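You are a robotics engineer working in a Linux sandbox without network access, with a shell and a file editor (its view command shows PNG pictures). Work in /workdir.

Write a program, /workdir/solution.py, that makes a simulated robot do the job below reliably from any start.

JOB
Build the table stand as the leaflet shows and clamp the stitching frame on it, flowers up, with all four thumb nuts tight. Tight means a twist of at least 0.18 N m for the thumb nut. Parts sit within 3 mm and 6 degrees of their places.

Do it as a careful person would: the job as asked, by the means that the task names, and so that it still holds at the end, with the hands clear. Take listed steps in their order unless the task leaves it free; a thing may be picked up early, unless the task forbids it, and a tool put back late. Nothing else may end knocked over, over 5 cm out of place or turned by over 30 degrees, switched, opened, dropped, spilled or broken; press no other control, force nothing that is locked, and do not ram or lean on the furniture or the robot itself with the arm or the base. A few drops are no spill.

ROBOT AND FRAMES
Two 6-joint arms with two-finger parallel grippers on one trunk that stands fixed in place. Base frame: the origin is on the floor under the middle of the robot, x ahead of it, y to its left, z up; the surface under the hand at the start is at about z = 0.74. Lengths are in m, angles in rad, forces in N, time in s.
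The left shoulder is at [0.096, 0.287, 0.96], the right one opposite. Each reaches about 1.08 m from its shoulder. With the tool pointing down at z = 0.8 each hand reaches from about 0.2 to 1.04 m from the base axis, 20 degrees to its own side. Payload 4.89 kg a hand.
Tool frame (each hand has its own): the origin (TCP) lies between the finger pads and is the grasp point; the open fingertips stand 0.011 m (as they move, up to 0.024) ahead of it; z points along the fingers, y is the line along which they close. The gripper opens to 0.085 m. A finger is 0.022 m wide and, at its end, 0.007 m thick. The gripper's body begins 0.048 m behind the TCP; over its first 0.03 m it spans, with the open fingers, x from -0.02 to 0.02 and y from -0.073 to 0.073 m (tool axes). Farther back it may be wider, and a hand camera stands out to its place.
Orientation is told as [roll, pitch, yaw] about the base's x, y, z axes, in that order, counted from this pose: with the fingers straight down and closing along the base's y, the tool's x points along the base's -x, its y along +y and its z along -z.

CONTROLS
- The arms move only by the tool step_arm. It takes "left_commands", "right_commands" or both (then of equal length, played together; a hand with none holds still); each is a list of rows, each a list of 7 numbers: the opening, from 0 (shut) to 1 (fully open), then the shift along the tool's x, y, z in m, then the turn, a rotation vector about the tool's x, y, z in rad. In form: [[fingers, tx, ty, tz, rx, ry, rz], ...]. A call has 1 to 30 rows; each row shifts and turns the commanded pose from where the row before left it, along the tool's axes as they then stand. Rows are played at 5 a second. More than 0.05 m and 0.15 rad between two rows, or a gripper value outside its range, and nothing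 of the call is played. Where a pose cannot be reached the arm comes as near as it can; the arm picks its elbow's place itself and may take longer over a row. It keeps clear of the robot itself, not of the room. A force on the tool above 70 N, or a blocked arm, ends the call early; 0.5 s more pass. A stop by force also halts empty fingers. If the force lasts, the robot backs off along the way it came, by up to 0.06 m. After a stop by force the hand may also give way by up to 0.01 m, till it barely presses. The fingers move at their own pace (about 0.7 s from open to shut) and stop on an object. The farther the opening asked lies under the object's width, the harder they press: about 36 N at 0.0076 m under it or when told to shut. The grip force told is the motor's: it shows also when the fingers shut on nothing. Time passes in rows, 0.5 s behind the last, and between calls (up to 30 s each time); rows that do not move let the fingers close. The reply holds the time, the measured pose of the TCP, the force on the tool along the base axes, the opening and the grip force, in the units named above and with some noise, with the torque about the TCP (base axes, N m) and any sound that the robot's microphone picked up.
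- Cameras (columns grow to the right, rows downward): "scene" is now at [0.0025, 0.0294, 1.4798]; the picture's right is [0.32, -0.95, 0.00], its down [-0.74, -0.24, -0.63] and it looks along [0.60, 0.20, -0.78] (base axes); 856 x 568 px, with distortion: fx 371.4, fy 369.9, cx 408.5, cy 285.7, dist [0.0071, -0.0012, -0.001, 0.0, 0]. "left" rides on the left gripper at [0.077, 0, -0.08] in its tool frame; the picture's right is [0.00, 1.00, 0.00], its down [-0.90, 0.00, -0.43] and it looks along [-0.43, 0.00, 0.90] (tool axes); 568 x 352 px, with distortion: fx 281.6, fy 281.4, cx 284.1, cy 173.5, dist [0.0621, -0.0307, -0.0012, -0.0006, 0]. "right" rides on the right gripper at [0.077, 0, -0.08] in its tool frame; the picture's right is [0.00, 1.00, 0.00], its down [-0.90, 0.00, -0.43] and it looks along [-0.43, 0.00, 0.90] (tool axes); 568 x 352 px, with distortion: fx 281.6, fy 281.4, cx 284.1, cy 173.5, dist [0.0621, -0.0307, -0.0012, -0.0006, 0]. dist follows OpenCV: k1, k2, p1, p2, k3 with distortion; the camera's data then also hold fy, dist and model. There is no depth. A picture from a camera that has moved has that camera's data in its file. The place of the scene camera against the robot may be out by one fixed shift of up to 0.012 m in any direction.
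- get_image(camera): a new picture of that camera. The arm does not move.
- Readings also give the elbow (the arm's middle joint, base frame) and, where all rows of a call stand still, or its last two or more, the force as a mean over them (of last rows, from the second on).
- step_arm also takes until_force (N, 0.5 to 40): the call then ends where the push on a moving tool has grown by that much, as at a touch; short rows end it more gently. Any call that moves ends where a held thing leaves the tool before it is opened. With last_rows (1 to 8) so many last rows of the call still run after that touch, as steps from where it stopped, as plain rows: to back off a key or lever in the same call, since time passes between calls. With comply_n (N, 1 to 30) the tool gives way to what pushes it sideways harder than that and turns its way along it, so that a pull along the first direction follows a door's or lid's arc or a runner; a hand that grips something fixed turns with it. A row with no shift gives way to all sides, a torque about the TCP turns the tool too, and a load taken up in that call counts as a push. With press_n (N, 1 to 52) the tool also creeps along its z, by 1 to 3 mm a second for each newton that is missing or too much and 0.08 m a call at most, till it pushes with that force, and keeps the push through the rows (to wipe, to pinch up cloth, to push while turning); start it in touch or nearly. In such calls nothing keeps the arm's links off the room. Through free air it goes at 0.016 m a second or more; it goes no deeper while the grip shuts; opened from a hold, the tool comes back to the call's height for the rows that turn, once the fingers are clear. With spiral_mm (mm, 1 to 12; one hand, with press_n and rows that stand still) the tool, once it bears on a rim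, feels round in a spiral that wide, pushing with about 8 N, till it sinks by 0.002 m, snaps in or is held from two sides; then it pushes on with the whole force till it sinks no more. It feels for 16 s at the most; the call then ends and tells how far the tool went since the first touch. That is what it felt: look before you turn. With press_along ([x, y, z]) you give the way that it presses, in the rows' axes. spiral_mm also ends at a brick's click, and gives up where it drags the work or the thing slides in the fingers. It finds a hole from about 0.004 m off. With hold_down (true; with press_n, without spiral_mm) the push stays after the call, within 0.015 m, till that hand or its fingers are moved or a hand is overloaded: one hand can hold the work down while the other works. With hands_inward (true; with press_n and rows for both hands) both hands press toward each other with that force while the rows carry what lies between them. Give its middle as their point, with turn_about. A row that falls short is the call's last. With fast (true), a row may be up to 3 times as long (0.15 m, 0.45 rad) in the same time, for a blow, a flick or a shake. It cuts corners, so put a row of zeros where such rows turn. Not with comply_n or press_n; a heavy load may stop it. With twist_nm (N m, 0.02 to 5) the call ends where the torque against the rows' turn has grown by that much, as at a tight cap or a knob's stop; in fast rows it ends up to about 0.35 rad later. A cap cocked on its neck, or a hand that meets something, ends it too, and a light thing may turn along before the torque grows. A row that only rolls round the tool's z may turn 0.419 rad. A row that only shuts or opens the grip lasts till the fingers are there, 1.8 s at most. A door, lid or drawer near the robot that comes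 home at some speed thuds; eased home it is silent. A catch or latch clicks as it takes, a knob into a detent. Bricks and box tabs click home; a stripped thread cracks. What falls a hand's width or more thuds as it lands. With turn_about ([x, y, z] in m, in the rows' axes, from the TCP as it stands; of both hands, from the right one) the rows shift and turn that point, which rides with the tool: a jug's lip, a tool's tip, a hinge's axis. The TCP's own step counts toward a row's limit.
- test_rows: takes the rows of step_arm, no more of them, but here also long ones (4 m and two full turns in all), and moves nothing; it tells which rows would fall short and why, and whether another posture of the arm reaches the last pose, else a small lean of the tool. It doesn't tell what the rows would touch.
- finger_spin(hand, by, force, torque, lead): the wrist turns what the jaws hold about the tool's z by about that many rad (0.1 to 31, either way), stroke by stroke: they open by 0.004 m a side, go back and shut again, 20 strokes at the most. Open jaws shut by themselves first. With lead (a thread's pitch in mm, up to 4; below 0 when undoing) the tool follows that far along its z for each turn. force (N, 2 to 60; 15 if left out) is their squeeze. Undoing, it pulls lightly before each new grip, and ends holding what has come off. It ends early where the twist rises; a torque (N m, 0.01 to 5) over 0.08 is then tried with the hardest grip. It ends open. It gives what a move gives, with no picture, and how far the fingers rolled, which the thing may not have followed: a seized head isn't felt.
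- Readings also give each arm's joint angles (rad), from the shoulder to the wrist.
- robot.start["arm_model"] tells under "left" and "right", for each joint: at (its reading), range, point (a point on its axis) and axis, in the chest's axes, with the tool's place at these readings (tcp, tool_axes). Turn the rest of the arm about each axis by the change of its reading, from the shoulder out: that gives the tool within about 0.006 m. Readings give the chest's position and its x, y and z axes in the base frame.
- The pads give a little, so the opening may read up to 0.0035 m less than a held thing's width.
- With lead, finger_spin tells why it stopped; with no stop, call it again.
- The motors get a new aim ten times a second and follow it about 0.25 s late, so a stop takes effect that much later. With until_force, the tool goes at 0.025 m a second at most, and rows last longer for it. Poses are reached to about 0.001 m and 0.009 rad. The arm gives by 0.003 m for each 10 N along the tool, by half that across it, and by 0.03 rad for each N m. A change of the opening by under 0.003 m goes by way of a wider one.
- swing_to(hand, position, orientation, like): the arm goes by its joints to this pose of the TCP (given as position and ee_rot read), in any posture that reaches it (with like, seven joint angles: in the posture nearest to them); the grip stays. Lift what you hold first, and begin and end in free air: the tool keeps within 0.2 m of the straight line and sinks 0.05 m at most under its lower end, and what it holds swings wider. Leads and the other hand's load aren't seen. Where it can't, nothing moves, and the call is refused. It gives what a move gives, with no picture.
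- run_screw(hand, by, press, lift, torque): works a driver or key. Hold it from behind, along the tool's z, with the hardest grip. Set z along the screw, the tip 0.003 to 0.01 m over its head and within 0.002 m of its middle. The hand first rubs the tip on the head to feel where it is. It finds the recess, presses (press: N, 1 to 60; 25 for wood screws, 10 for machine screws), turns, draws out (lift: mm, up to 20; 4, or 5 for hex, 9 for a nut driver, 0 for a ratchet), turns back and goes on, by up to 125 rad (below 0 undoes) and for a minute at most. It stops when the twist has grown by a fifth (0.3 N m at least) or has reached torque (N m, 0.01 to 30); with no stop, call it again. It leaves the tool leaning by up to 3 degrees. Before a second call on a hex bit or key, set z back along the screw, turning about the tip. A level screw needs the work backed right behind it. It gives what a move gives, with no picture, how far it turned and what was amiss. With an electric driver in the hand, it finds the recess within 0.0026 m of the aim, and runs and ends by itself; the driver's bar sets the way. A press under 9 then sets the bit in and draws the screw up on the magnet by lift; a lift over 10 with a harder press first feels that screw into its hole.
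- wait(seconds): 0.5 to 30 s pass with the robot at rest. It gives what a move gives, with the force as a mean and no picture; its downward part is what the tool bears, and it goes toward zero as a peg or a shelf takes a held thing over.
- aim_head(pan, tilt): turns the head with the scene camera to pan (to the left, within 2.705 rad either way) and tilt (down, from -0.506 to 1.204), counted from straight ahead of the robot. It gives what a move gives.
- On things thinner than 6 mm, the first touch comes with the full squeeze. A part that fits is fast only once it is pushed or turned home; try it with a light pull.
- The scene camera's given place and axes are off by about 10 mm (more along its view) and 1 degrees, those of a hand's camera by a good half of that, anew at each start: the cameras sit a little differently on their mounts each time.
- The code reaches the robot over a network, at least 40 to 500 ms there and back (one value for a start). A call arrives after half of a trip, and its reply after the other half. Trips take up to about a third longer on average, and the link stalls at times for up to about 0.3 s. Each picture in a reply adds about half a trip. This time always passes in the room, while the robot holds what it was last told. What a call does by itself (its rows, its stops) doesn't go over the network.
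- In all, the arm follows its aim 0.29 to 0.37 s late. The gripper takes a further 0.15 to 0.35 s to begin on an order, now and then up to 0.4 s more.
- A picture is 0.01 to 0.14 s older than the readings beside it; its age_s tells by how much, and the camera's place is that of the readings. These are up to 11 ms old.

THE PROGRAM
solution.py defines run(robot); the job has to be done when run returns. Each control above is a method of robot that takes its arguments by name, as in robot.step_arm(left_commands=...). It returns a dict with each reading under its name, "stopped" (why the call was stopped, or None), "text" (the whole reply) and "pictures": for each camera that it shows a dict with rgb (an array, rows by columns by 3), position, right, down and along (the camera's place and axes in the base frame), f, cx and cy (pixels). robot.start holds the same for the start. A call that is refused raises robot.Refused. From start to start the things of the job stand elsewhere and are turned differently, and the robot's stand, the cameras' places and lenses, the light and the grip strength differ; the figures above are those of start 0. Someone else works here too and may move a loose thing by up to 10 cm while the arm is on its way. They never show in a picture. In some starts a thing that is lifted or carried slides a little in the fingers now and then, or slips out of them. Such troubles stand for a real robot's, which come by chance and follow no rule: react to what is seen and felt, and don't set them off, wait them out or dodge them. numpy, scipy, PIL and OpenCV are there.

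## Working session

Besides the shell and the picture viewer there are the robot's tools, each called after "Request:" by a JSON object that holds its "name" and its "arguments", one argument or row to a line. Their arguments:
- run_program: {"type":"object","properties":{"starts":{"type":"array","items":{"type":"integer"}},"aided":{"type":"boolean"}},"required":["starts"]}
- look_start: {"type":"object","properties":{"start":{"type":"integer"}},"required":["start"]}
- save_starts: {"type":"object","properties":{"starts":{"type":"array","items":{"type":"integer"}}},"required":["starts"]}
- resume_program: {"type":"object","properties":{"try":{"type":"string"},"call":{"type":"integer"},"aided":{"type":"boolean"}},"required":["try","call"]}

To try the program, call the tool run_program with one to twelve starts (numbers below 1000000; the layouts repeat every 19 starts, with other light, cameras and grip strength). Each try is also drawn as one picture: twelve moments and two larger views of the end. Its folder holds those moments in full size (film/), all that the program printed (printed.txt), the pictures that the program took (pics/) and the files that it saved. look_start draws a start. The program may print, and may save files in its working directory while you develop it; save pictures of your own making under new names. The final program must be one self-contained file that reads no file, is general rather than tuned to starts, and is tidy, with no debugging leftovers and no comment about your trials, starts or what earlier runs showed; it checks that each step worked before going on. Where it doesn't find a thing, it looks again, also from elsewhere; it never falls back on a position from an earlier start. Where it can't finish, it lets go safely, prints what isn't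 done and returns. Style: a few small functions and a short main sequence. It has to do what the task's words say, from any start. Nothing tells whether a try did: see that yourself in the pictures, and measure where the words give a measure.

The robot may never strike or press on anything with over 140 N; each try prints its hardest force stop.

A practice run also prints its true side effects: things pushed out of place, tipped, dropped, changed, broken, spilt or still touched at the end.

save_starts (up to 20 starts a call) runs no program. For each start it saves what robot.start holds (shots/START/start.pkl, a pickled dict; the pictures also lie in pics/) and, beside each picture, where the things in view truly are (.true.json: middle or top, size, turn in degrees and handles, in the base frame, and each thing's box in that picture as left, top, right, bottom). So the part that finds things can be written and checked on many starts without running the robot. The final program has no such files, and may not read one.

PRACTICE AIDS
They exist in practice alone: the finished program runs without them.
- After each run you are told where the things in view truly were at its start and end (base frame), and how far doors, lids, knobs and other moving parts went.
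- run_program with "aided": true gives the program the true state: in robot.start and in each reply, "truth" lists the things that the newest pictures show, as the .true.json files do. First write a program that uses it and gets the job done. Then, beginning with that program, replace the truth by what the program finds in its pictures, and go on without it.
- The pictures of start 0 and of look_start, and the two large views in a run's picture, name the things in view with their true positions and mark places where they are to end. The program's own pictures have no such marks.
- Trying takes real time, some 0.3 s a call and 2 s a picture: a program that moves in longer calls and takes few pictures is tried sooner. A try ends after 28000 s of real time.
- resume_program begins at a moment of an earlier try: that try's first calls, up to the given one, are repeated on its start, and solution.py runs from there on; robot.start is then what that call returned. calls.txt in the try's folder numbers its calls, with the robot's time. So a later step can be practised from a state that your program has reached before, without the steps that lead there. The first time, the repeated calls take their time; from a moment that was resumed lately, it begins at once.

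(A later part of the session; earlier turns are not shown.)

Request:
{"name": "run_program", "arguments": {
  "starts": [401,402,403,404,405,406,407,408,409,410,411,412],
  "aided": true
}}

```text
start 401: the program ran to its end; ended at 1669 s after 710 calls; force stops 0; side effects: none; picture: runs/027_start401/film.png
truly, at the start (base frame, m): stand board middle [0.579, 0.267, 0.751], turned -88.0 degrees; stand leg middle [0.599, 0.074, 0.819], turned -91.0 degrees; toe clamp middle [0.386, 0.07, 0.75], turned -11.0 degrees; stand leg middle [0.598, 0.007, 0.819], turned -91.0 degrees; toe clamp middle [0.351, 0.182, 0.75], turned -18.0 degrees; stand leg middle [0.597, -0.059, 0.819], turned -91.0 degrees; toe clamp middle [0.446, -0.057, 0.75], turned -38.0 degrees; stand leg middle [0.597, -0.126, 0.819], turned -91.0 degrees; toe clamp middle [0.441, -0.172, 0.75], turned -77.0 degrees; side bar middle [0.596, 0.577, 0.75], turned -6.0 degrees; side bar middle [0.742, 0.568, 0.75], turned -178.0 degrees; stitching frame middle [0.451, 0.579, 0.747], turned -90.0 degrees; needle dish middle [0.511, 0.054, 0.752], turned -68.0 degrees; pincushion middle [0.365, -0.17, 0.762], turned -13.0 degrees; chart post middle [0.705, 0.006, 0.823], turned -101.0 degrees; stitch chart card middle [0.678, -0.126, 0.78], turned -101.0 degrees
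truly, at the end (base frame, m): stand board middle [0.579, 0.267, 0.751], turned -88.0 degrees; stand leg middle [0.672, 0.385, 0.821], turned 91.0 degrees; toe clamp middle [0.386, 0.07, 0.75], turned -11.0 degrees; stand leg middle [0.596, 0.165, 0.774], turned 98.0 degrees; toe clamp middle [0.351, 0.182, 0.75], turned -18.0 degrees; stand leg middle [0.679, 0.155, 0.821], turned -179.0 degrees; toe clamp middle [0.446, -0.057, 0.75], turned -38.0 degrees; stand leg middle [0.652, -0.119, 0.796], turned -83.0 degrees; toe clamp middle [0.441, -0.172, 0.75], turned -77.0 degrees; side bar middle [0.596, 0.577, 0.75], turned -6.0 degrees; side bar middle [0.742, 0.568, 0.75], turned -178.0 degrees; stitching frame middle [0.451, 0.579, 0.747], turned -90.0 degrees; needle dish middle [0.465, 0.303, 0.768], turned -88.0 degrees; pincushion middle [0.468, 0.209, 0.771], turned -114.0 degrees; chart post middle [0.705, 0.006, 0.823], turned -100.0 degrees; stitch chart card middle [0.684, -0.128, 0.78], turned -100.0 degrees
stopped: the leg cannot be lined up
not done: leg, leg, side bar, side bar, frame, toe clamp, toe clamp, toe clamp, toe clamp, thumb nut, thumb nut, thumb nut, thumb nut, chart post, card

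start 402: the program ran to its end; ended at 1471 s after 646 calls; force stops 0; side effects: none; picture: runs/027_start402/film.png
truly, at the start (base frame, m): stand board middle [0.68, 0.306, 0.751], turned -93.0 degrees; stand leg middle [0.703, 0.083, 0.819], turned -89.0 degrees; toe clamp middle [0.518, 0.106, 0.75], turned -95.0 degrees; stand leg middle [0.705, 0.016, 0.819], turned -89.0 degrees; toe clamp middle [0.564, -0.03, 0.75], turned -147.0 degrees; stand leg middle [0.707, -0.05, 0.819], turned -89.0 degrees; toe clamp middle [0.489, 0.167, 0.75], turned 30.0 degrees; stand leg middle [0.709, -0.117, 0.819], turned -89.0 degrees; toe clamp middle [0.627, -0.106, 0.75], turned -103.0 degrees; side bar middle [0.666, 0.619, 0.75], turned 176.0 degrees; side bar middle [0.902, 0.582, 0.75], turned 123.0 degrees; stitching frame middle [0.532, 0.621, 0.747], turned -96.0 degrees; needle dish middle [0.618, 0.069, 0.752], turned -81.0 degrees; pincushion middle [0.629, -0.03, 0.769], turned 101.0 degrees; chart post middle [0.808, 0.054, 0.823], turned -88.0 degrees; stitch chart card middle [0.811, -0.081, 0.78], turned -88.0 degrees
truly, at the end (base frame, m): stand board middle [0.68, 0.306, 0.751], turned -93.0 degrees; stand leg middle [0.732, 0.174, 0.774], turned -93.0 degrees; toe clamp middle [0.518, 0.106, 0.75], turned -95.0 degrees; stand leg middle [0.77, 0.186, 0.821], turned 176.0 degrees; toe clamp middle [0.564, -0.03, 0.75], turned -147.0 degrees; stand leg middle [0.783, 0.415, 0.821], turned 177.0 degrees; toe clamp middle [0.489, 0.167, 0.75], turned 30.0 degrees; stand leg middle [0.632, 0.064, 0.752], turned 36.0 degrees; toe clamp middle [0.627, -0.106, 0.75], turned -103.0 degrees; side bar middle [0.666, 0.619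, 0.75], turned 176.0 degrees; side bar middle [0.902, 0.582, 0.75], turned 123.0 degrees; stitching frame middle [0.532, 0.621, 0.747], turned -96.0 degrees; needle dish middle [0.571, 0.352, 0.768], turned -93.0 degrees; pincushion middle [0.564, 0.258, 0.771], turned -80.0 degrees; chart post middle [0.808, 0.054, 0.823], turned -88.0 degrees; stitch chart card middle [0.811, -0.081, 0.78], turned -88.0 degrees
stopped: the leg cannot be lined up
not done: leg, leg, side bar, side bar, frame, toe clamp, toe clamp, toe clamp, toe clamp, thumb nut, thumb nut, thumb nut, thumb nut, chart post, card

start 403: the program ran to its end; ended at 1919 s after 713 calls; force stops 0; side effects: none; picture: runs/027_start403/film.png
truly, at the start (base frame, m): stand board middle [0.593, 0.212, 0.751], turned -91.0 degrees; stand leg middle [0.651, -0.021, 0.819], turned -95.0 degrees; toe clamp middle [0.415, 0.011, 0.75], turned -103.0 degrees; stand leg middle [0.645, -0.088, 0.819], turned -95.0 degrees; toe clamp middle [0.818, -0.109, 0.75], turned -155.0 degrees; stand leg middle [0.64, -0.154, 0.819], turned -95.0 degrees; toe clamp middle [0.415, -0.1, 0.75], turned -108.0 degrees; stand leg middle [0.634, -0.22, 0.819], turned -95.0 degrees; toe clamp middle [0.492, -0.161, 0.75], turned -109.0 degrees; side bar middle [0.638, 0.509, 0.75], turned -1.0 degrees; side bar middle [0.815, 0.546, 0.75], turned 178.0 degrees; stitching frame middle [0.514, 0.52, 0.747], turned -90.0 degrees; needle dish middle [0.514, 0.009, 0.752], turned 171.0 degrees; pincushion middle [0.48, -0.071, 0.762], turned 11.0 degrees; chart post middle [0.727, -0.031, 0.823], turned -87.0 degrees; stitch chart card middle [0.733, -0.166, 0.78], turned -87.0 degrees
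truly, at the end (base frame, m): stand board middle [0.593, 0.212, 0.751], turned -91.0 degrees; stand leg middle [0.607, 0.126, 0.774], turned 67.0 degrees; toe clamp middle [0.415, 0.011, 0.75], turned -103.0 degrees; stand leg middle [0.72, -0.091, 0.772], turned -93.0 degrees; toe clamp middle [0.818, -0.109, 0.75], turned -155.0 degrees; stand leg middle [0.688, 0.095, 0.821], turned 179.0 degrees; toe clamp middle [0.415, -0.1, 0.75], turned -108.0 degrees; stand leg middle [0.692, 0.325, 0.821], turned 89.0 degrees; toe clamp middle [0.492, -0.161, 0.75], turned -109.0 degrees; side bar middle [0.638, 0.509, 0.75], turned -1.0 degrees; side bar middle [0.815, 0.546, 0.75], turned 178.0 degrees; stitching frame middle [0.514, 0.52, 0.747], turned -90.0 degrees; needle dish middle [0.482, 0.254, 0.768], turned -91.0 degrees; pincushion middle [0.48, 0.158, 0.771], turned -94.0 degrees; chart post middle [0.727, -0.031, 0.823], turned -87.0 degrees; stitch chart card middle [0.733, -0.166, 0.78], turned -87.0 degrees
stopped: the leg cannot be lined up
not done: leg, leg, side bar, side bar, frame, toe clamp, toe clamp, toe clamp, toe clamp, thumb nut, thumb nut, thumb nut, thumb nut, chart post, card

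start 404: the program ran to its end; ended at 729 s after 303 calls; force stops 0; side effects: none; picture: runs/027_start404/film.png
truly, at the start (base frame, m): stand board middle [0.59, 0.226, 0.751], turned -90.0 degrees; stand leg middle [0.649, 0.017, 0.819], turned -89.0 degrees; toe clamp middle [0.476, 0.028, 0.75], turned -58.0 degrees; stand leg middle [0.65, -0.05, 0.819], turned -89.0 degrees; toe clamp middle [0.388, 0.089, 0.75], turned -22.0 degrees; stand leg middle [0.651, -0.116, 0.819], turned -89.0 degrees; toe clamp middle [0.518, -0.222, 0.75], turned -110.0 degrees; stand leg middle [0.653, -0.183, 0.819], turned -89.0 degrees; toe clamp middle [0.802, -0.033, 0.75], turned -146.0 degrees; side bar middle [0.62, 0.513, 0.75], turned -8.0 degrees; side bar middle [0.846, 0.533, 0.75], turned -73.0 degrees; stitching frame middle [0.484, 0.534, 0.747], turned -95.0 degrees; needle dish middle [0.574, -0.056, 0.752], turned -86.0 degrees; pincushion middle [0.419, -0.115, 0.762], turned 91.0 degrees; chart post middle [0.728, -0.042, 0.823], turned -88.0 degrees; stitch chart card middle [0.731, -0.177, 0.78], turned -88.0 degrees
truly, at the end (base frame, m): stand board middle [0.59, 0.226, 0.751], turned -90.0 degrees; stand leg middle [0.493, 0.11, 0.821], turned 91.0 degrees; toe clamp middle [0.476, 0.028, 0.75], turned -58.0 degrees; stand leg middle [0.686, 0.341, 0.821], turned -180.0 degrees; toe clamp middle [0.388, 0.089, 0.75], turned -22.0 degrees; stand leg middle [0.492, 0.34, 0.821], turned -90.0 degrees; toe clamp middle [0.518, -0.222, 0.75], turned -110.0 degrees; stand leg middle [0.687, 0.111, 0.821], turned 90.0 degrees; toe clamp middle [0.802, -0.033, 0.75], turned -146.0 degrees; side bar middle [0.59, 0.107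, 0.862], turned -90.0 degrees; side bar middle [0.588, 0.345, 0.862], turned 90.0 degrees; stitching frame middle [0.477, 0.536, 0.747], turned -97.0 degrees; needle dish middle [0.477, 0.266, 0.768], turned 90.0 degrees; pincushion middle [0.478, 0.17, 0.771], turned -22.0 degrees; chart post middle [0.728, -0.042, 0.823], turned -88.0 degrees; stitch chart card middle [0.73, -0.178, 0.78], turned -88.0 degrees
solution.py:1239: UserWarning: Gimbal lock detected. Setting third angle to zero since it is not possible to uniquely determine all angles.
  found = mosaic.search(model, outline, self.rests(kind, dropped), others, len(lost), enough)
stopped: stop
not done: frame, toe clamp, toe clamp, toe clamp, toe clamp, thumb nut, thumb nut, thumb nut, thumb nut, chart post, card

start 405: the program ran to its end; ended at 752 s after 268 calls; force stops 0; side effects: none; picture: runs/027_start405/film.png
truly, at the start (base frame, m): stand board middle [0.581, 0.21, 0.751], turned -90.0 degrees; stand leg middle [0.649, -0.005, 0.819], turned -89.0 degrees; toe clamp middle [0.485, 0.02, 0.75], turned 125.0 degrees; stand leg middle [0.65, -0.072, 0.819], turned -89.0 degrees; toe clamp middle [0.557, -0.098, 0.75], turned -81.0 degrees; stand leg middle [0.652, -0.138, 0.819], turned -89.0 degrees; toe clamp middle [0.483, -0.139, 0.75], turned -100.0 degrees; stand leg middle [0.654, -0.205, 0.819], turned -89.0 degrees; toe clamp middle [0.579, -0.244, 0.75], turned -85.0 degrees; side bar middle [0.633, 0.52, 0.75], turned 0.0 degrees; side bar middle [0.782, 0.448, 0.75], turned 169.0 degrees; stitching frame middle [0.486, 0.538, 0.747], turned -85.0 degrees; needle dish middle [0.566, -0.011, 0.752], turned -66.0 degrees; pincushion middle [0.801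, -0.081, 0.762], turned -136.0 degrees; chart post middle [0.731, -0.035, 0.823], turned -90.0 degrees; stitch chart card middle [0.729, -0.17, 0.78], turned -90.0 degrees
truly, at the end (base frame, m): stand board middle [0.581, 0.21, 0.751], turned -90.0 degrees; stand leg middle [0.678, 0.325, 0.821], turned 180.0 degrees; toe clamp middle [0.485, 0.02, 0.75], turned 125.0 degrees; stand leg middle [0.484, 0.095, 0.821], turned 90.0 degrees; toe clamp middle [0.557, -0.098, 0.75], turned -81.0 degrees; stand leg middle [0.678, 0.095, 0.821], turned -180.0 degrees; toe clamp middle [0.483, -0.139, 0.75], turned -100.0 degrees; stand leg middle [0.484, 0.325, 0.821], turned 180.0 degrees; toe clamp middle [0.579, -0.244, 0.75], turned -85.0 degrees; side bar middle [0.582, 0.329, 0.862], turned 90.0 degrees; side bar middle [0.581, 0.091, 0.862], turned -90.0 degrees; stitching frame middle [0.581, 0.21, 0.871], turned -90.0 degrees; needle dish middle [0.469, 0.251, 0.768], turned 90.0 degrees; pincushion middle [0.469, 0.155, 0.771], turned 123.0 degrees; chart post middle [0.731, -0.035, 0.823], turned -90.0 degrees; stitch chart card middle [0.729, -0.17, 0.78], turned -90.0 degrees
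stopped: stop
not done: toe clamp, toe clamp, toe clamp, toe clamp, thumb nut, thumb nut, thumb nut, thumb nut, chart post, card

start 406: the program ran to its end; ended at 1649 s after 549 calls; force stops 3, the hardest at 70 N; side effects: none; picture: runs/027_start406/film.png
truly, at the start (base frame, m): stand board middle [0.618, 0.254, 0.751], turned 5.0 degrees; stand leg middle [0.657, 0.053, 0.819], turned -90.0 degrees; toe clamp middle [0.473, 0.014, 0.75], turned -95.0 degrees; stand leg middle [0.657, -0.014, 0.819], turned -90.0 degrees; toe clamp middle [0.408, 0.052, 0.75], turned -45.0 degrees; stand leg middle [0.657, -0.08, 0.819], turned -90.0 degrees; toe clamp middle [0.483, -0.043, 0.75], turned -60.0 degrees; stand leg middle [0.657, -0.147, 0.819], turned -90.0 degrees; toe clamp middle [0.529, -0.175, 0.75], turned 103.0 degrees; side bar middle [0.608, 0.577, 0.75], turned 171.0 degrees; side bar middle [0.727, 0.584, 0.75], turned 178.0 degrees; stitching frame middle [0.473, 0.579, 0.747], turned -87.0 degrees; needle dish middle [0.586, 0.007, 0.752], turned 92.0 degrees; pincushion middle [0.875, -0.019, 0.762], turned 0.0 degrees; chart post middle [0.741, 0.007, 0.823], turned -93.0 degrees; stitch chart card middle [0.732, -0.127, 0.78], turned -93.0 degrees
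truly, at the end (base frame, m): stand board middle [0.618, 0.254, 0.751], turned 5.0 degrees; stand leg middle [0.513, 0.147, 0.821], turned -175.0 degrees; toe clamp middle [0.473, 0.014, 0.75], turned -95.0 degrees; stand leg middle [0.494, 0.34, 0.821], turned 96.0 degrees; toe clamp middle [0.408, 0.052, 0.75], turned -45.0 degrees; stand leg middle [0.723, 0.362, 0.821], turned -174.0 degrees; toe clamp middle [0.483, -0.043, 0.75], turned -60.0 degrees; stand leg middle [0.742, 0.168, 0.821], turned -174.0 degrees; toe clamp middle [0.529, -0.175, 0.75], turned 103.0 degrees; side bar middle [0.737, 0.266, 0.862], turned 6.0 degrees; stitching frame middle [0.473, 0.579, 0.747], turned -87.0 degrees; needle dish middle [0.589, 0.139, 0.768], turned 6.0 degrees; pincushion middle [0.683, 0.148, 0.771], turned -81.0 degrees; chart post middle [0.741, 0.007, 0.823], turned -93.0 degrees; stitch chart card middle [0.732, -0.127, 0.78], turned -93.0 degrees; thumb nut middle [0.407, 0.113, 0.748], turned 29.0 degrees
solution.py:1239: UserWarning: Gimbal lock detected. Setting third angle to zero since it is not possible to uniquely determine all angles.
  found = mosaic.search(model, outline, self.rests(kind, dropped), others, len(lost), enough)
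solution.py:1745: UserWarning: Gimbal lock detected. Setting third angle to zero since it is not possible to uniquely determine all angles.
  keep_trying(lambda: step(bench, kind, place), lambda: recover(bench), 8)
stopped: the right arm was stopped: stopped in row 26 (right hand): the force on the tool passed its limit at 70 N (the readings are from after the stop); the commanded pose is now the measured one
not done: side bar, frame, toe clamp, toe clamp, toe clamp, toe clamp, thumb nut, thumb nut, thumb nut, thumb nut, chart post, card

start 407: the program ran to its end; ended at 648 s after 243 calls; force stops 0; side effects: none; picture: runs/027_start407/film.png
truly, at the start (base frame, m): stand board middle [0.546, 0.116, 0.751], turned -92.0 degrees; stand leg middle [0.647, -0.111, 0.819], turned -90.0 degrees; toe clamp middle [0.552, -0.138, 0.75], turned -127.0 degrees; stand leg middle [0.647, -0.178, 0.819], turned -90.0 degrees; toe clamp middle [0.843, -0.222, 0.75], turned 174.0 degrees; stand leg middle [0.646, -0.244, 0.819], turned -90.0 degrees; toe clamp middle [0.573, -0.326, 0.75], turned -160.0 degrees; stand leg middle [0.646, -0.311, 0.819], turned -90.0 degrees; toe clamp middle [0.416, -0.359, 0.75], turned 46.0 degrees; side bar middle [0.647, 0.431, 0.75], turned -4.0 degrees; side bar middle [0.833, 0.453, 0.75], turned -90.0 degrees; stitching frame middle [0.505, 0.44, 0.747], turned -89.0 degrees; needle dish middle [0.809, 0.023, 0.752], turned 104.0 degrees; pincushion middle [0.807, -0.143, 0.762], turned 76.0 degrees; chart post middle [0.731, -0.135, 0.823], turned -90.0 degrees; stitch chart card middle [0.729, -0.27, 0.78], turned -90.0 degrees
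truly, at the end (base frame, m): stand board middle [0.546, 0.116, 0.751], turned -92.0 degrees; stand leg middle [0.647, -0.111, 0.819], turned -90.0 degrees; toe clamp middle [0.49, -0.089, 0.75], turned 0.0 degrees; stand leg middle [0.647, -0.178, 0.819], turned -90.0 degrees; toe clamp middle [0.843, -0.222, 0.75], turned 174.0 degrees; stand leg middle [0.646, -0.244, 0.819], turned -90.0 degrees; toe clamp middle [0.573, -0.326, 0.75], turned -160.0 degrees; stand leg middle [0.646, -0.311, 0.819], turned -90.0 degrees; toe clamp middle [0.416, -0.359, 0.75], turned 46.0 degrees; side bar middle [0.647, 0.431, 0.75], turned -4.0 degrees; side bar middle [0.833, 0.453, 0.75], turned -90.0 degrees; stitching frame middle [0.505, 0.44, 0.747], turned -89.0 degrees; needle dish middle [0.436, 0.16, 0.768], turned -92.0 degrees; pincushion middle [0.432, 0.066, 0.771], turned -33.0 degrees; chart post middle [0.731, -0.135, 0.823], turned -90.0 degrees; stitch chart card middle [0.729, -0.27, 0.78], turned -90.0 degrees
stopped: stop
not done: leg, leg, leg, leg, side bar, side bar, frame, toe clamp, toe clamp, toe clamp, toe clamp, thumb nut, thumb nut, thumb nut, thumb nut, chart post, card

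start 408: the program ran to its end; ended at 988 s after 409 calls; force stops 0; side effects: none; picture: runs/027_start408/film.png
truly, at the start (base frame, m): stand board middle [0.581, 0.21, 0.751], turned -90.0 degrees; stand leg middle [0.66, 0.004, 0.819], turned -90.0 degrees; toe clamp middle [0.52, 0.015, 0.75], turned -155.0 degrees; stand leg middle [0.66, -0.063, 0.819], turned -90.0 degrees; toe clamp middle [0.502, -0.098, 0.75], turned -20.0 degrees; stand leg middle [0.659, -0.129, 0.819], turned -90.0 degrees; toe clamp middle [0.444, -0.086, 0.75], turned 177.0 degrees; stand leg middle [0.659, -0.196, 0.819], turned -90.0 degrees; toe clamp middle [0.455, -0.188, 0.75], turned -175.0 degrees; side bar middle [0.769, 0.467, 0.75], turned 179.0 degrees; side bar middle [0.682, 0.565, 0.75], turned -2.0 degrees; stitching frame middle [0.54, 0.518, 0.747], turned -100.0 degrees; needle dish middle [0.582, 0.007, 0.752], turned -94.0 degrees; pincushion middle [0.815, -0.007, 0.762], turned -177.0 degrees; chart post middle [0.731, -0.035, 0.823], turned -90.0 degrees; stitch chart card middle [0.729, -0.17, 0.78], turned -90.0 degrees
truly, at the end (base frame, m): stand board middle [0.581, 0.21, 0.751], turned -90.0 degrees; stand leg middle [0.66, 0.004, 0.819], turned -90.0 degrees; toe clamp middle [0.646, 0.407, 0.75], turned -150.0 degrees; stand leg middle [0.66, -0.063, 0.819], turned -90.0 degrees; toe clamp middle [0.502, -0.098, 0.75], turned -20.0 degrees; stand leg middle [0.659, -0.129, 0.819], turned -90.0 degrees; toe clamp middle [0.444, -0.086, 0.75], turned 177.0 degrees; stand leg middle [0.659, -0.196, 0.819], turned -90.0 degrees; toe clamp middle [0.455, -0.188, 0.75], turned -175.0 degrees; side bar middle [0.769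, 0.467, 0.75], turned 179.0 degrees; side bar middle [0.682, 0.565, 0.75], turned -2.0 degrees; stitching frame middle [0.54, 0.518, 0.747], turned -100.0 degrees; needle dish middle [0.582, 0.007, 0.752], turned -94.0 degrees; pincushion middle [0.815, -0.007, 0.762], turned -177.0 degrees; chart post middle [0.725, 0.061, 0.79], turned -87.0 degrees; stitch chart card middle [0.729, -0.17, 0.78], turned -90.0 degrees
stopped: no chart post can be taken
not done: dish, pincushion, leg, leg, leg, leg, side bar, side bar, frame, toe clamp, toe clamp, toe clamp, toe clamp, thumb nut, thumb nut, thumb nut, thumb nut, chart post, card

start 409: the program ran to its end; ended at 716 s after 301 calls; force stops 0; side effects: none; picture: runs/027_start409/film.png
truly, at the start (base frame, m): stand board middle [0.675, 0.199, 0.751], turned -89.0 degrees; stand leg middle [0.696, 0.0, 0.819], turned -90.0 degrees; toe clamp middle [0.46, -0.209, 0.75], turned 21.0 degrees; stand leg middle [0.696, -0.067, 0.819], turned -90.0 degrees; toe clamp middle [0.545, -0.104, 0.75], turned 98.0 degrees; stand leg middle [0.696, -0.133, 0.819], turned -90.0 degrees; toe clamp middle [0.622, -0.081, 0.75], turned 88.0 degrees; stand leg middle [0.696, -0.2, 0.819], turned -90.0 degrees; toe clamp middle [0.464, 0.047, 0.75], turned 25.0 degrees; side bar middle [0.868, 0.3, 0.75], turned 179.0 degrees; side bar middle [0.753, 0.59, 0.75], turned -128.0 degrees; stitching frame middle [0.535, 0.532, 0.747], turned -100.0 degrees; needle dish middle [0.561, -0.009, 0.752], turned 19.0 degrees; pincushion middle [0.856, -0.076, 0.762], turned -120.0 degrees; chart post middle [0.782, -0.054, 0.823], turned -93.0 degrees; stitch chart card middle [0.773, -0.189, 0.78],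 turned -93.0 degrees
truly, at the end (base frame, m): stand board middle [0.675, 0.199, 0.751], turned -89.0 degrees; stand leg middle [0.696, 0.0, 0.819], turned -90.0 degrees; toe clamp middle [0.46, -0.209, 0.75], turned 21.0 degrees; stand leg middle [0.696, -0.067, 0.819], turned -90.0 degrees; toe clamp middle [0.545, -0.104, 0.75], turned 98.0 degrees; stand leg middle [0.696, -0.133, 0.819], turned -90.0 degrees; toe clamp middle [0.622, -0.081, 0.75], turned 88.0 degrees; stand leg middle [0.696, -0.2, 0.819], turned -90.0 degrees; toe clamp middle [0.464, 0.047, 0.75], turned 25.0 degrees; side bar middle [0.868, 0.3, 0.75], turned 179.0 degrees; side bar middle [0.753, 0.59, 0.75], turned -128.0 degrees; stitching frame middle [0.535, 0.532, 0.747], turned -100.0 degrees; needle dish middle [0.561, -0.009, 0.752], turned 19.0 degrees; pincushion middle [0.856, -0.076, 0.762], turned -120.0 degrees; chart post middle [0.788, 0.09, 0.785], turned -88.0 degrees; stitch chart card middle [0.773, -0.189, 0.78], turned -93.0 degrees
stopped: no chart post can be taken
not done: dish, pincushion, leg, leg, leg, leg, side bar, side bar, frame, toe clamp, toe clamp, toe clamp, toe clamp, thumb nut, thumb nut, thumb nut, thumb nut, chart post, card

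start 410: the program ran to its end; ended at 782 s after 320 calls; force stops 0; side effects: none; picture: runs/027_start410/film.png
truly, at the start (base frame, m): stand board middle [0.585, 0.202, 0.751], turned 0.0 degrees; stand leg middle [0.585, -0.003, 0.819], turned -84.0 degrees; toe clamp middle [0.404, 0.009, 0.75], turned 24.0 degrees; stand leg middle [0.593, -0.07, 0.819], turned -84.0 degrees; toe clamp middle [0.434, -0.201, 0.75], turned -51.0 degrees; stand leg middle [0.6, -0.136, 0.819], turned -84.0 degrees; toe clamp middle [0.459, -0.099, 0.75], turned 178.0 degrees; stand leg middle [0.608, -0.202, 0.819], turned -84.0 degrees; toe clamp middle [0.355, -0.113, 0.75], turned 0.0 degrees; side bar middle [0.57, 0.544, 0.75], turned -2.0 degrees; side bar middle [0.73, 0.563, 0.75], turned -96.0 degrees; stitching frame middle [0.434, 0.523, 0.747], turned -83.0 degrees; needle dish middle [0.512, -0.044, 0.752], turned -87.0 degrees; pincushion middle [0.807, -0.07, 0.762], turned 168.0 degrees; chart post middle [0.681, -0.035, 0.823], turned -90.0 degrees; stitch chart card middle [0.679, -0.17, 0.78], turned -90.0 degrees
truly, at the end (base frame, m): stand board middle [0.585, 0.202, 0.751], turned 0.0 degrees; stand leg middle [0.585, -0.003, 0.819], turned -84.0 degrees; toe clamp middle [0.404, 0.009, 0.75], turned 24.0 degrees; stand leg middle [0.593, -0.07, 0.819], turned -84.0 degrees; toe clamp middle [0.434, -0.201, 0.75], turned -51.0 degrees; stand leg middle [0.6, -0.136, 0.819], turned -84.0 degrees; toe clamp middle [0.459, -0.099, 0.75], turned 178.0 degrees; stand leg middle [0.608, -0.202, 0.819], turned -84.0 degrees; toe clamp middle [0.355, -0.113, 0.75], turned 0.0 degrees; side bar middle [0.57, 0.544, 0.75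], turned -2.0 degrees; side bar middle [0.73, 0.563, 0.75], turned -96.0 degrees; stitching frame middle [0.434, 0.523, 0.747], turned -83.0 degrees; needle dish middle [0.512, -0.044, 0.752], turned -87.0 degrees; pincushion middle [0.807, -0.07, 0.762], turned 168.0 degrees; chart post middle [0.679, 0.107, 0.789], turned -90.0 degrees; stitch chart card middle [0.679, -0.17, 0.78], turned -90.0 degrees
stopped: no chart post can be taken
not done: dish, pincushion, leg, leg, leg, leg, side bar, side bar, frame, toe clamp, toe clamp, toe clamp, toe clamp, thumb nut, thumb nut, thumb nut, thumb nut, chart post, card

start 411: the program ran to its end; ended at 606 s after 228 calls; force stops 0; side effects: none; picture: runs/027_start411/film.png
truly, at the start (base frame, m): stand board middle [0.658, 0.252, 0.751], turned 95.0 degrees; stand leg middle [0.749, 0.039, 0.819], turned -92.0 degrees; toe clamp middle [0.596, -0.129, 0.75], turned 49.0 degrees; stand leg middle [0.747, -0.028, 0.819], turned -92.0 degrees; toe clamp middle [0.574, 0.053, 0.75], turned 103.0 degrees; stand leg middle [0.745, -0.094, 0.819], turned -92.0 degrees; toe clamp middle [0.583, -0.028, 0.75], turned -91.0 degrees; stand leg middle [0.743, -0.161, 0.819], turned -92.0 degrees; toe clamp middle [0.651, -0.186, 0.75], turned 176.0 degrees; side bar middle [0.792, 0.661, 0.75], turned -87.0 degrees; side bar middle [0.832, 0.539, 0.75], turned -86.0 degrees; stitching frame middle [0.57, 0.594, 0.747], turned -91.0 degrees; needle dish middle [0.651, 0.007, 0.752], turned -96.0 degrees; pincushion middle [0.893, 0.196, 0.762], turned 105.0 degrees; chart post middle [0.834, 0.002, 0.823], turned -87.0 degrees; stitch chart card middle [0.84, -0.132, 0.78], turned -87.0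 degrees
truly, at the end (base frame, m): stand board middle [0.658, 0.252, 0.751], turned 95.0 degrees; stand leg middle [0.749, 0.039, 0.819], turned -92.0 degrees; toe clamp middle [0.596, -0.129, 0.75], turned 49.0 degrees; stand leg middle [0.747, -0.028, 0.819], turned -92.0 degrees; toe clamp middle [0.574, 0.053, 0.75], turned 103.0 degrees; stand leg middle [0.745, -0.094, 0.819], turned -92.0 degrees; toe clamp middle [0.583, -0.028, 0.75], turned -91.0 degrees; stand leg middle [0.743, -0.161, 0.819], turned -92.0 degrees; toe clamp middle [0.651, -0.186, 0.75], turned 176.0 degrees; side bar middle [0.792, 0.661, 0.75], turned -87.0 degrees; side bar middle [0.832, 0.539, 0.75], turned -86.0 degrees; stitching frame middle [0.57, 0.594, 0.747], turned -91.0 degrees; needle dish middle [0.772, 0.222, 0.768], turned -85.0 degrees; pincushion middle [0.765, 0.316, 0.771], turned -62.0 degrees; chart post middle [0.537, 0.242, 0.825], turned -85.0 degrees; stitch chart card middle [0.538, 0.242, 0.925], turned 95.0 degrees
the stand is built and the frame is clamped

start 412: the program ran to its end; ended at 1553 s after 447 calls; force stops 0; side effects: none; picture: runs/027_start412/film.png
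truly, at the start (base frame, m): stand board middle [0.687, 0.217, 0.751], turned -91.0 degrees; stand leg middle [0.755, 0.005, 0.819], turned -89.0 degrees; toe clamp middle [0.56, 0.027, 0.75], turned 33.0 degrees; stand leg middle [0.756, -0.062, 0.819], turned -89.0 degrees; toe clamp middle [0.684, 0.041, 0.75], turned -90.0 degrees; stand leg middle [0.758, -0.128, 0.819], turned -89.0 degrees; toe clamp middle [0.582, -0.095, 0.75], turned 89.0 degrees; stand leg middle [0.759, -0.195, 0.819], turned -89.0 degrees; toe clamp middle [0.499, 0.035, 0.75], turned -151.0 degrees; side bar middle [0.729, 0.51, 0.75], turned 1.0 degrees; side bar middle [0.911, 0.543, 0.75], turned -108.0 degrees; stitching frame middle [0.594, 0.517, 0.747], turned -90.0 degrees; needle dish middle [0.669, -0.048, 0.752], turned -106.0 degrees; pincushion middle [0.976, -0.065, 0.762], turned -90.0 degrees; chart post middle [0.833, -0.022, 0.823], turned -90.0 degrees; stitch chart card middle [0.831, -0.157, 0.78], turned -90.0 degrees
truly, at the end (base frame, m): stand board middle [0.687, 0.217, 0.751], turned -91.0 degrees; stand leg middle [0.755, 0.005, 0.819], turned -89.0 degrees; toe clamp middle [0.56, 0.027, 0.75], turned 33.0 degrees; stand leg middle [0.756, -0.062, 0.819], turned -89.0 degrees; toe clamp middle [0.684, 0.041, 0.75], turned -90.0 degrees; stand leg middle [0.758, -0.128, 0.819], turned -89.0 degrees; toe clamp middle [0.582, -0.095, 0.75], turned 89.0 degrees; stand leg middle [0.759, -0.195, 0.819], turned -89.0 degrees; toe clamp middle [0.499, 0.035, 0.75], turned -151.0 degrees; side bar middle [0.729, 0.51, 0.75], turned 1.0 degrees; side bar middle [0.911, 0.543, 0.75], turned -108.0 degrees; stitching frame middle [0.594, 0.517, 0.747],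 turned -90.0 degrees; needle dish middle [0.577, 0.259, 0.768], turned 89.0 degrees; pincushion middle [0.575, 0.164, 0.771], turned -27.0 degrees; chart post middle [0.809, 0.215, 0.825], turned -91.0 degrees; stitch chart card middle [0.893, -0.102, 0.741], turned -89.0 degrees
solution.py:1239: UserWarning: Gimbal lock detected. Setting third angle to zero since it is not possible to uniquely determine all angles.
  found = mosaic.search(model, outline, self.rests(kind, dropped), others, len(lost), enough)
stopped: no card can be taken
not done: leg, leg, leg, leg, side bar, side bar, frame, toe clamp, toe clamp, toe clamp, toe clamp, thumb nut, thumb nut, thumb nut, thumb nut, card
```

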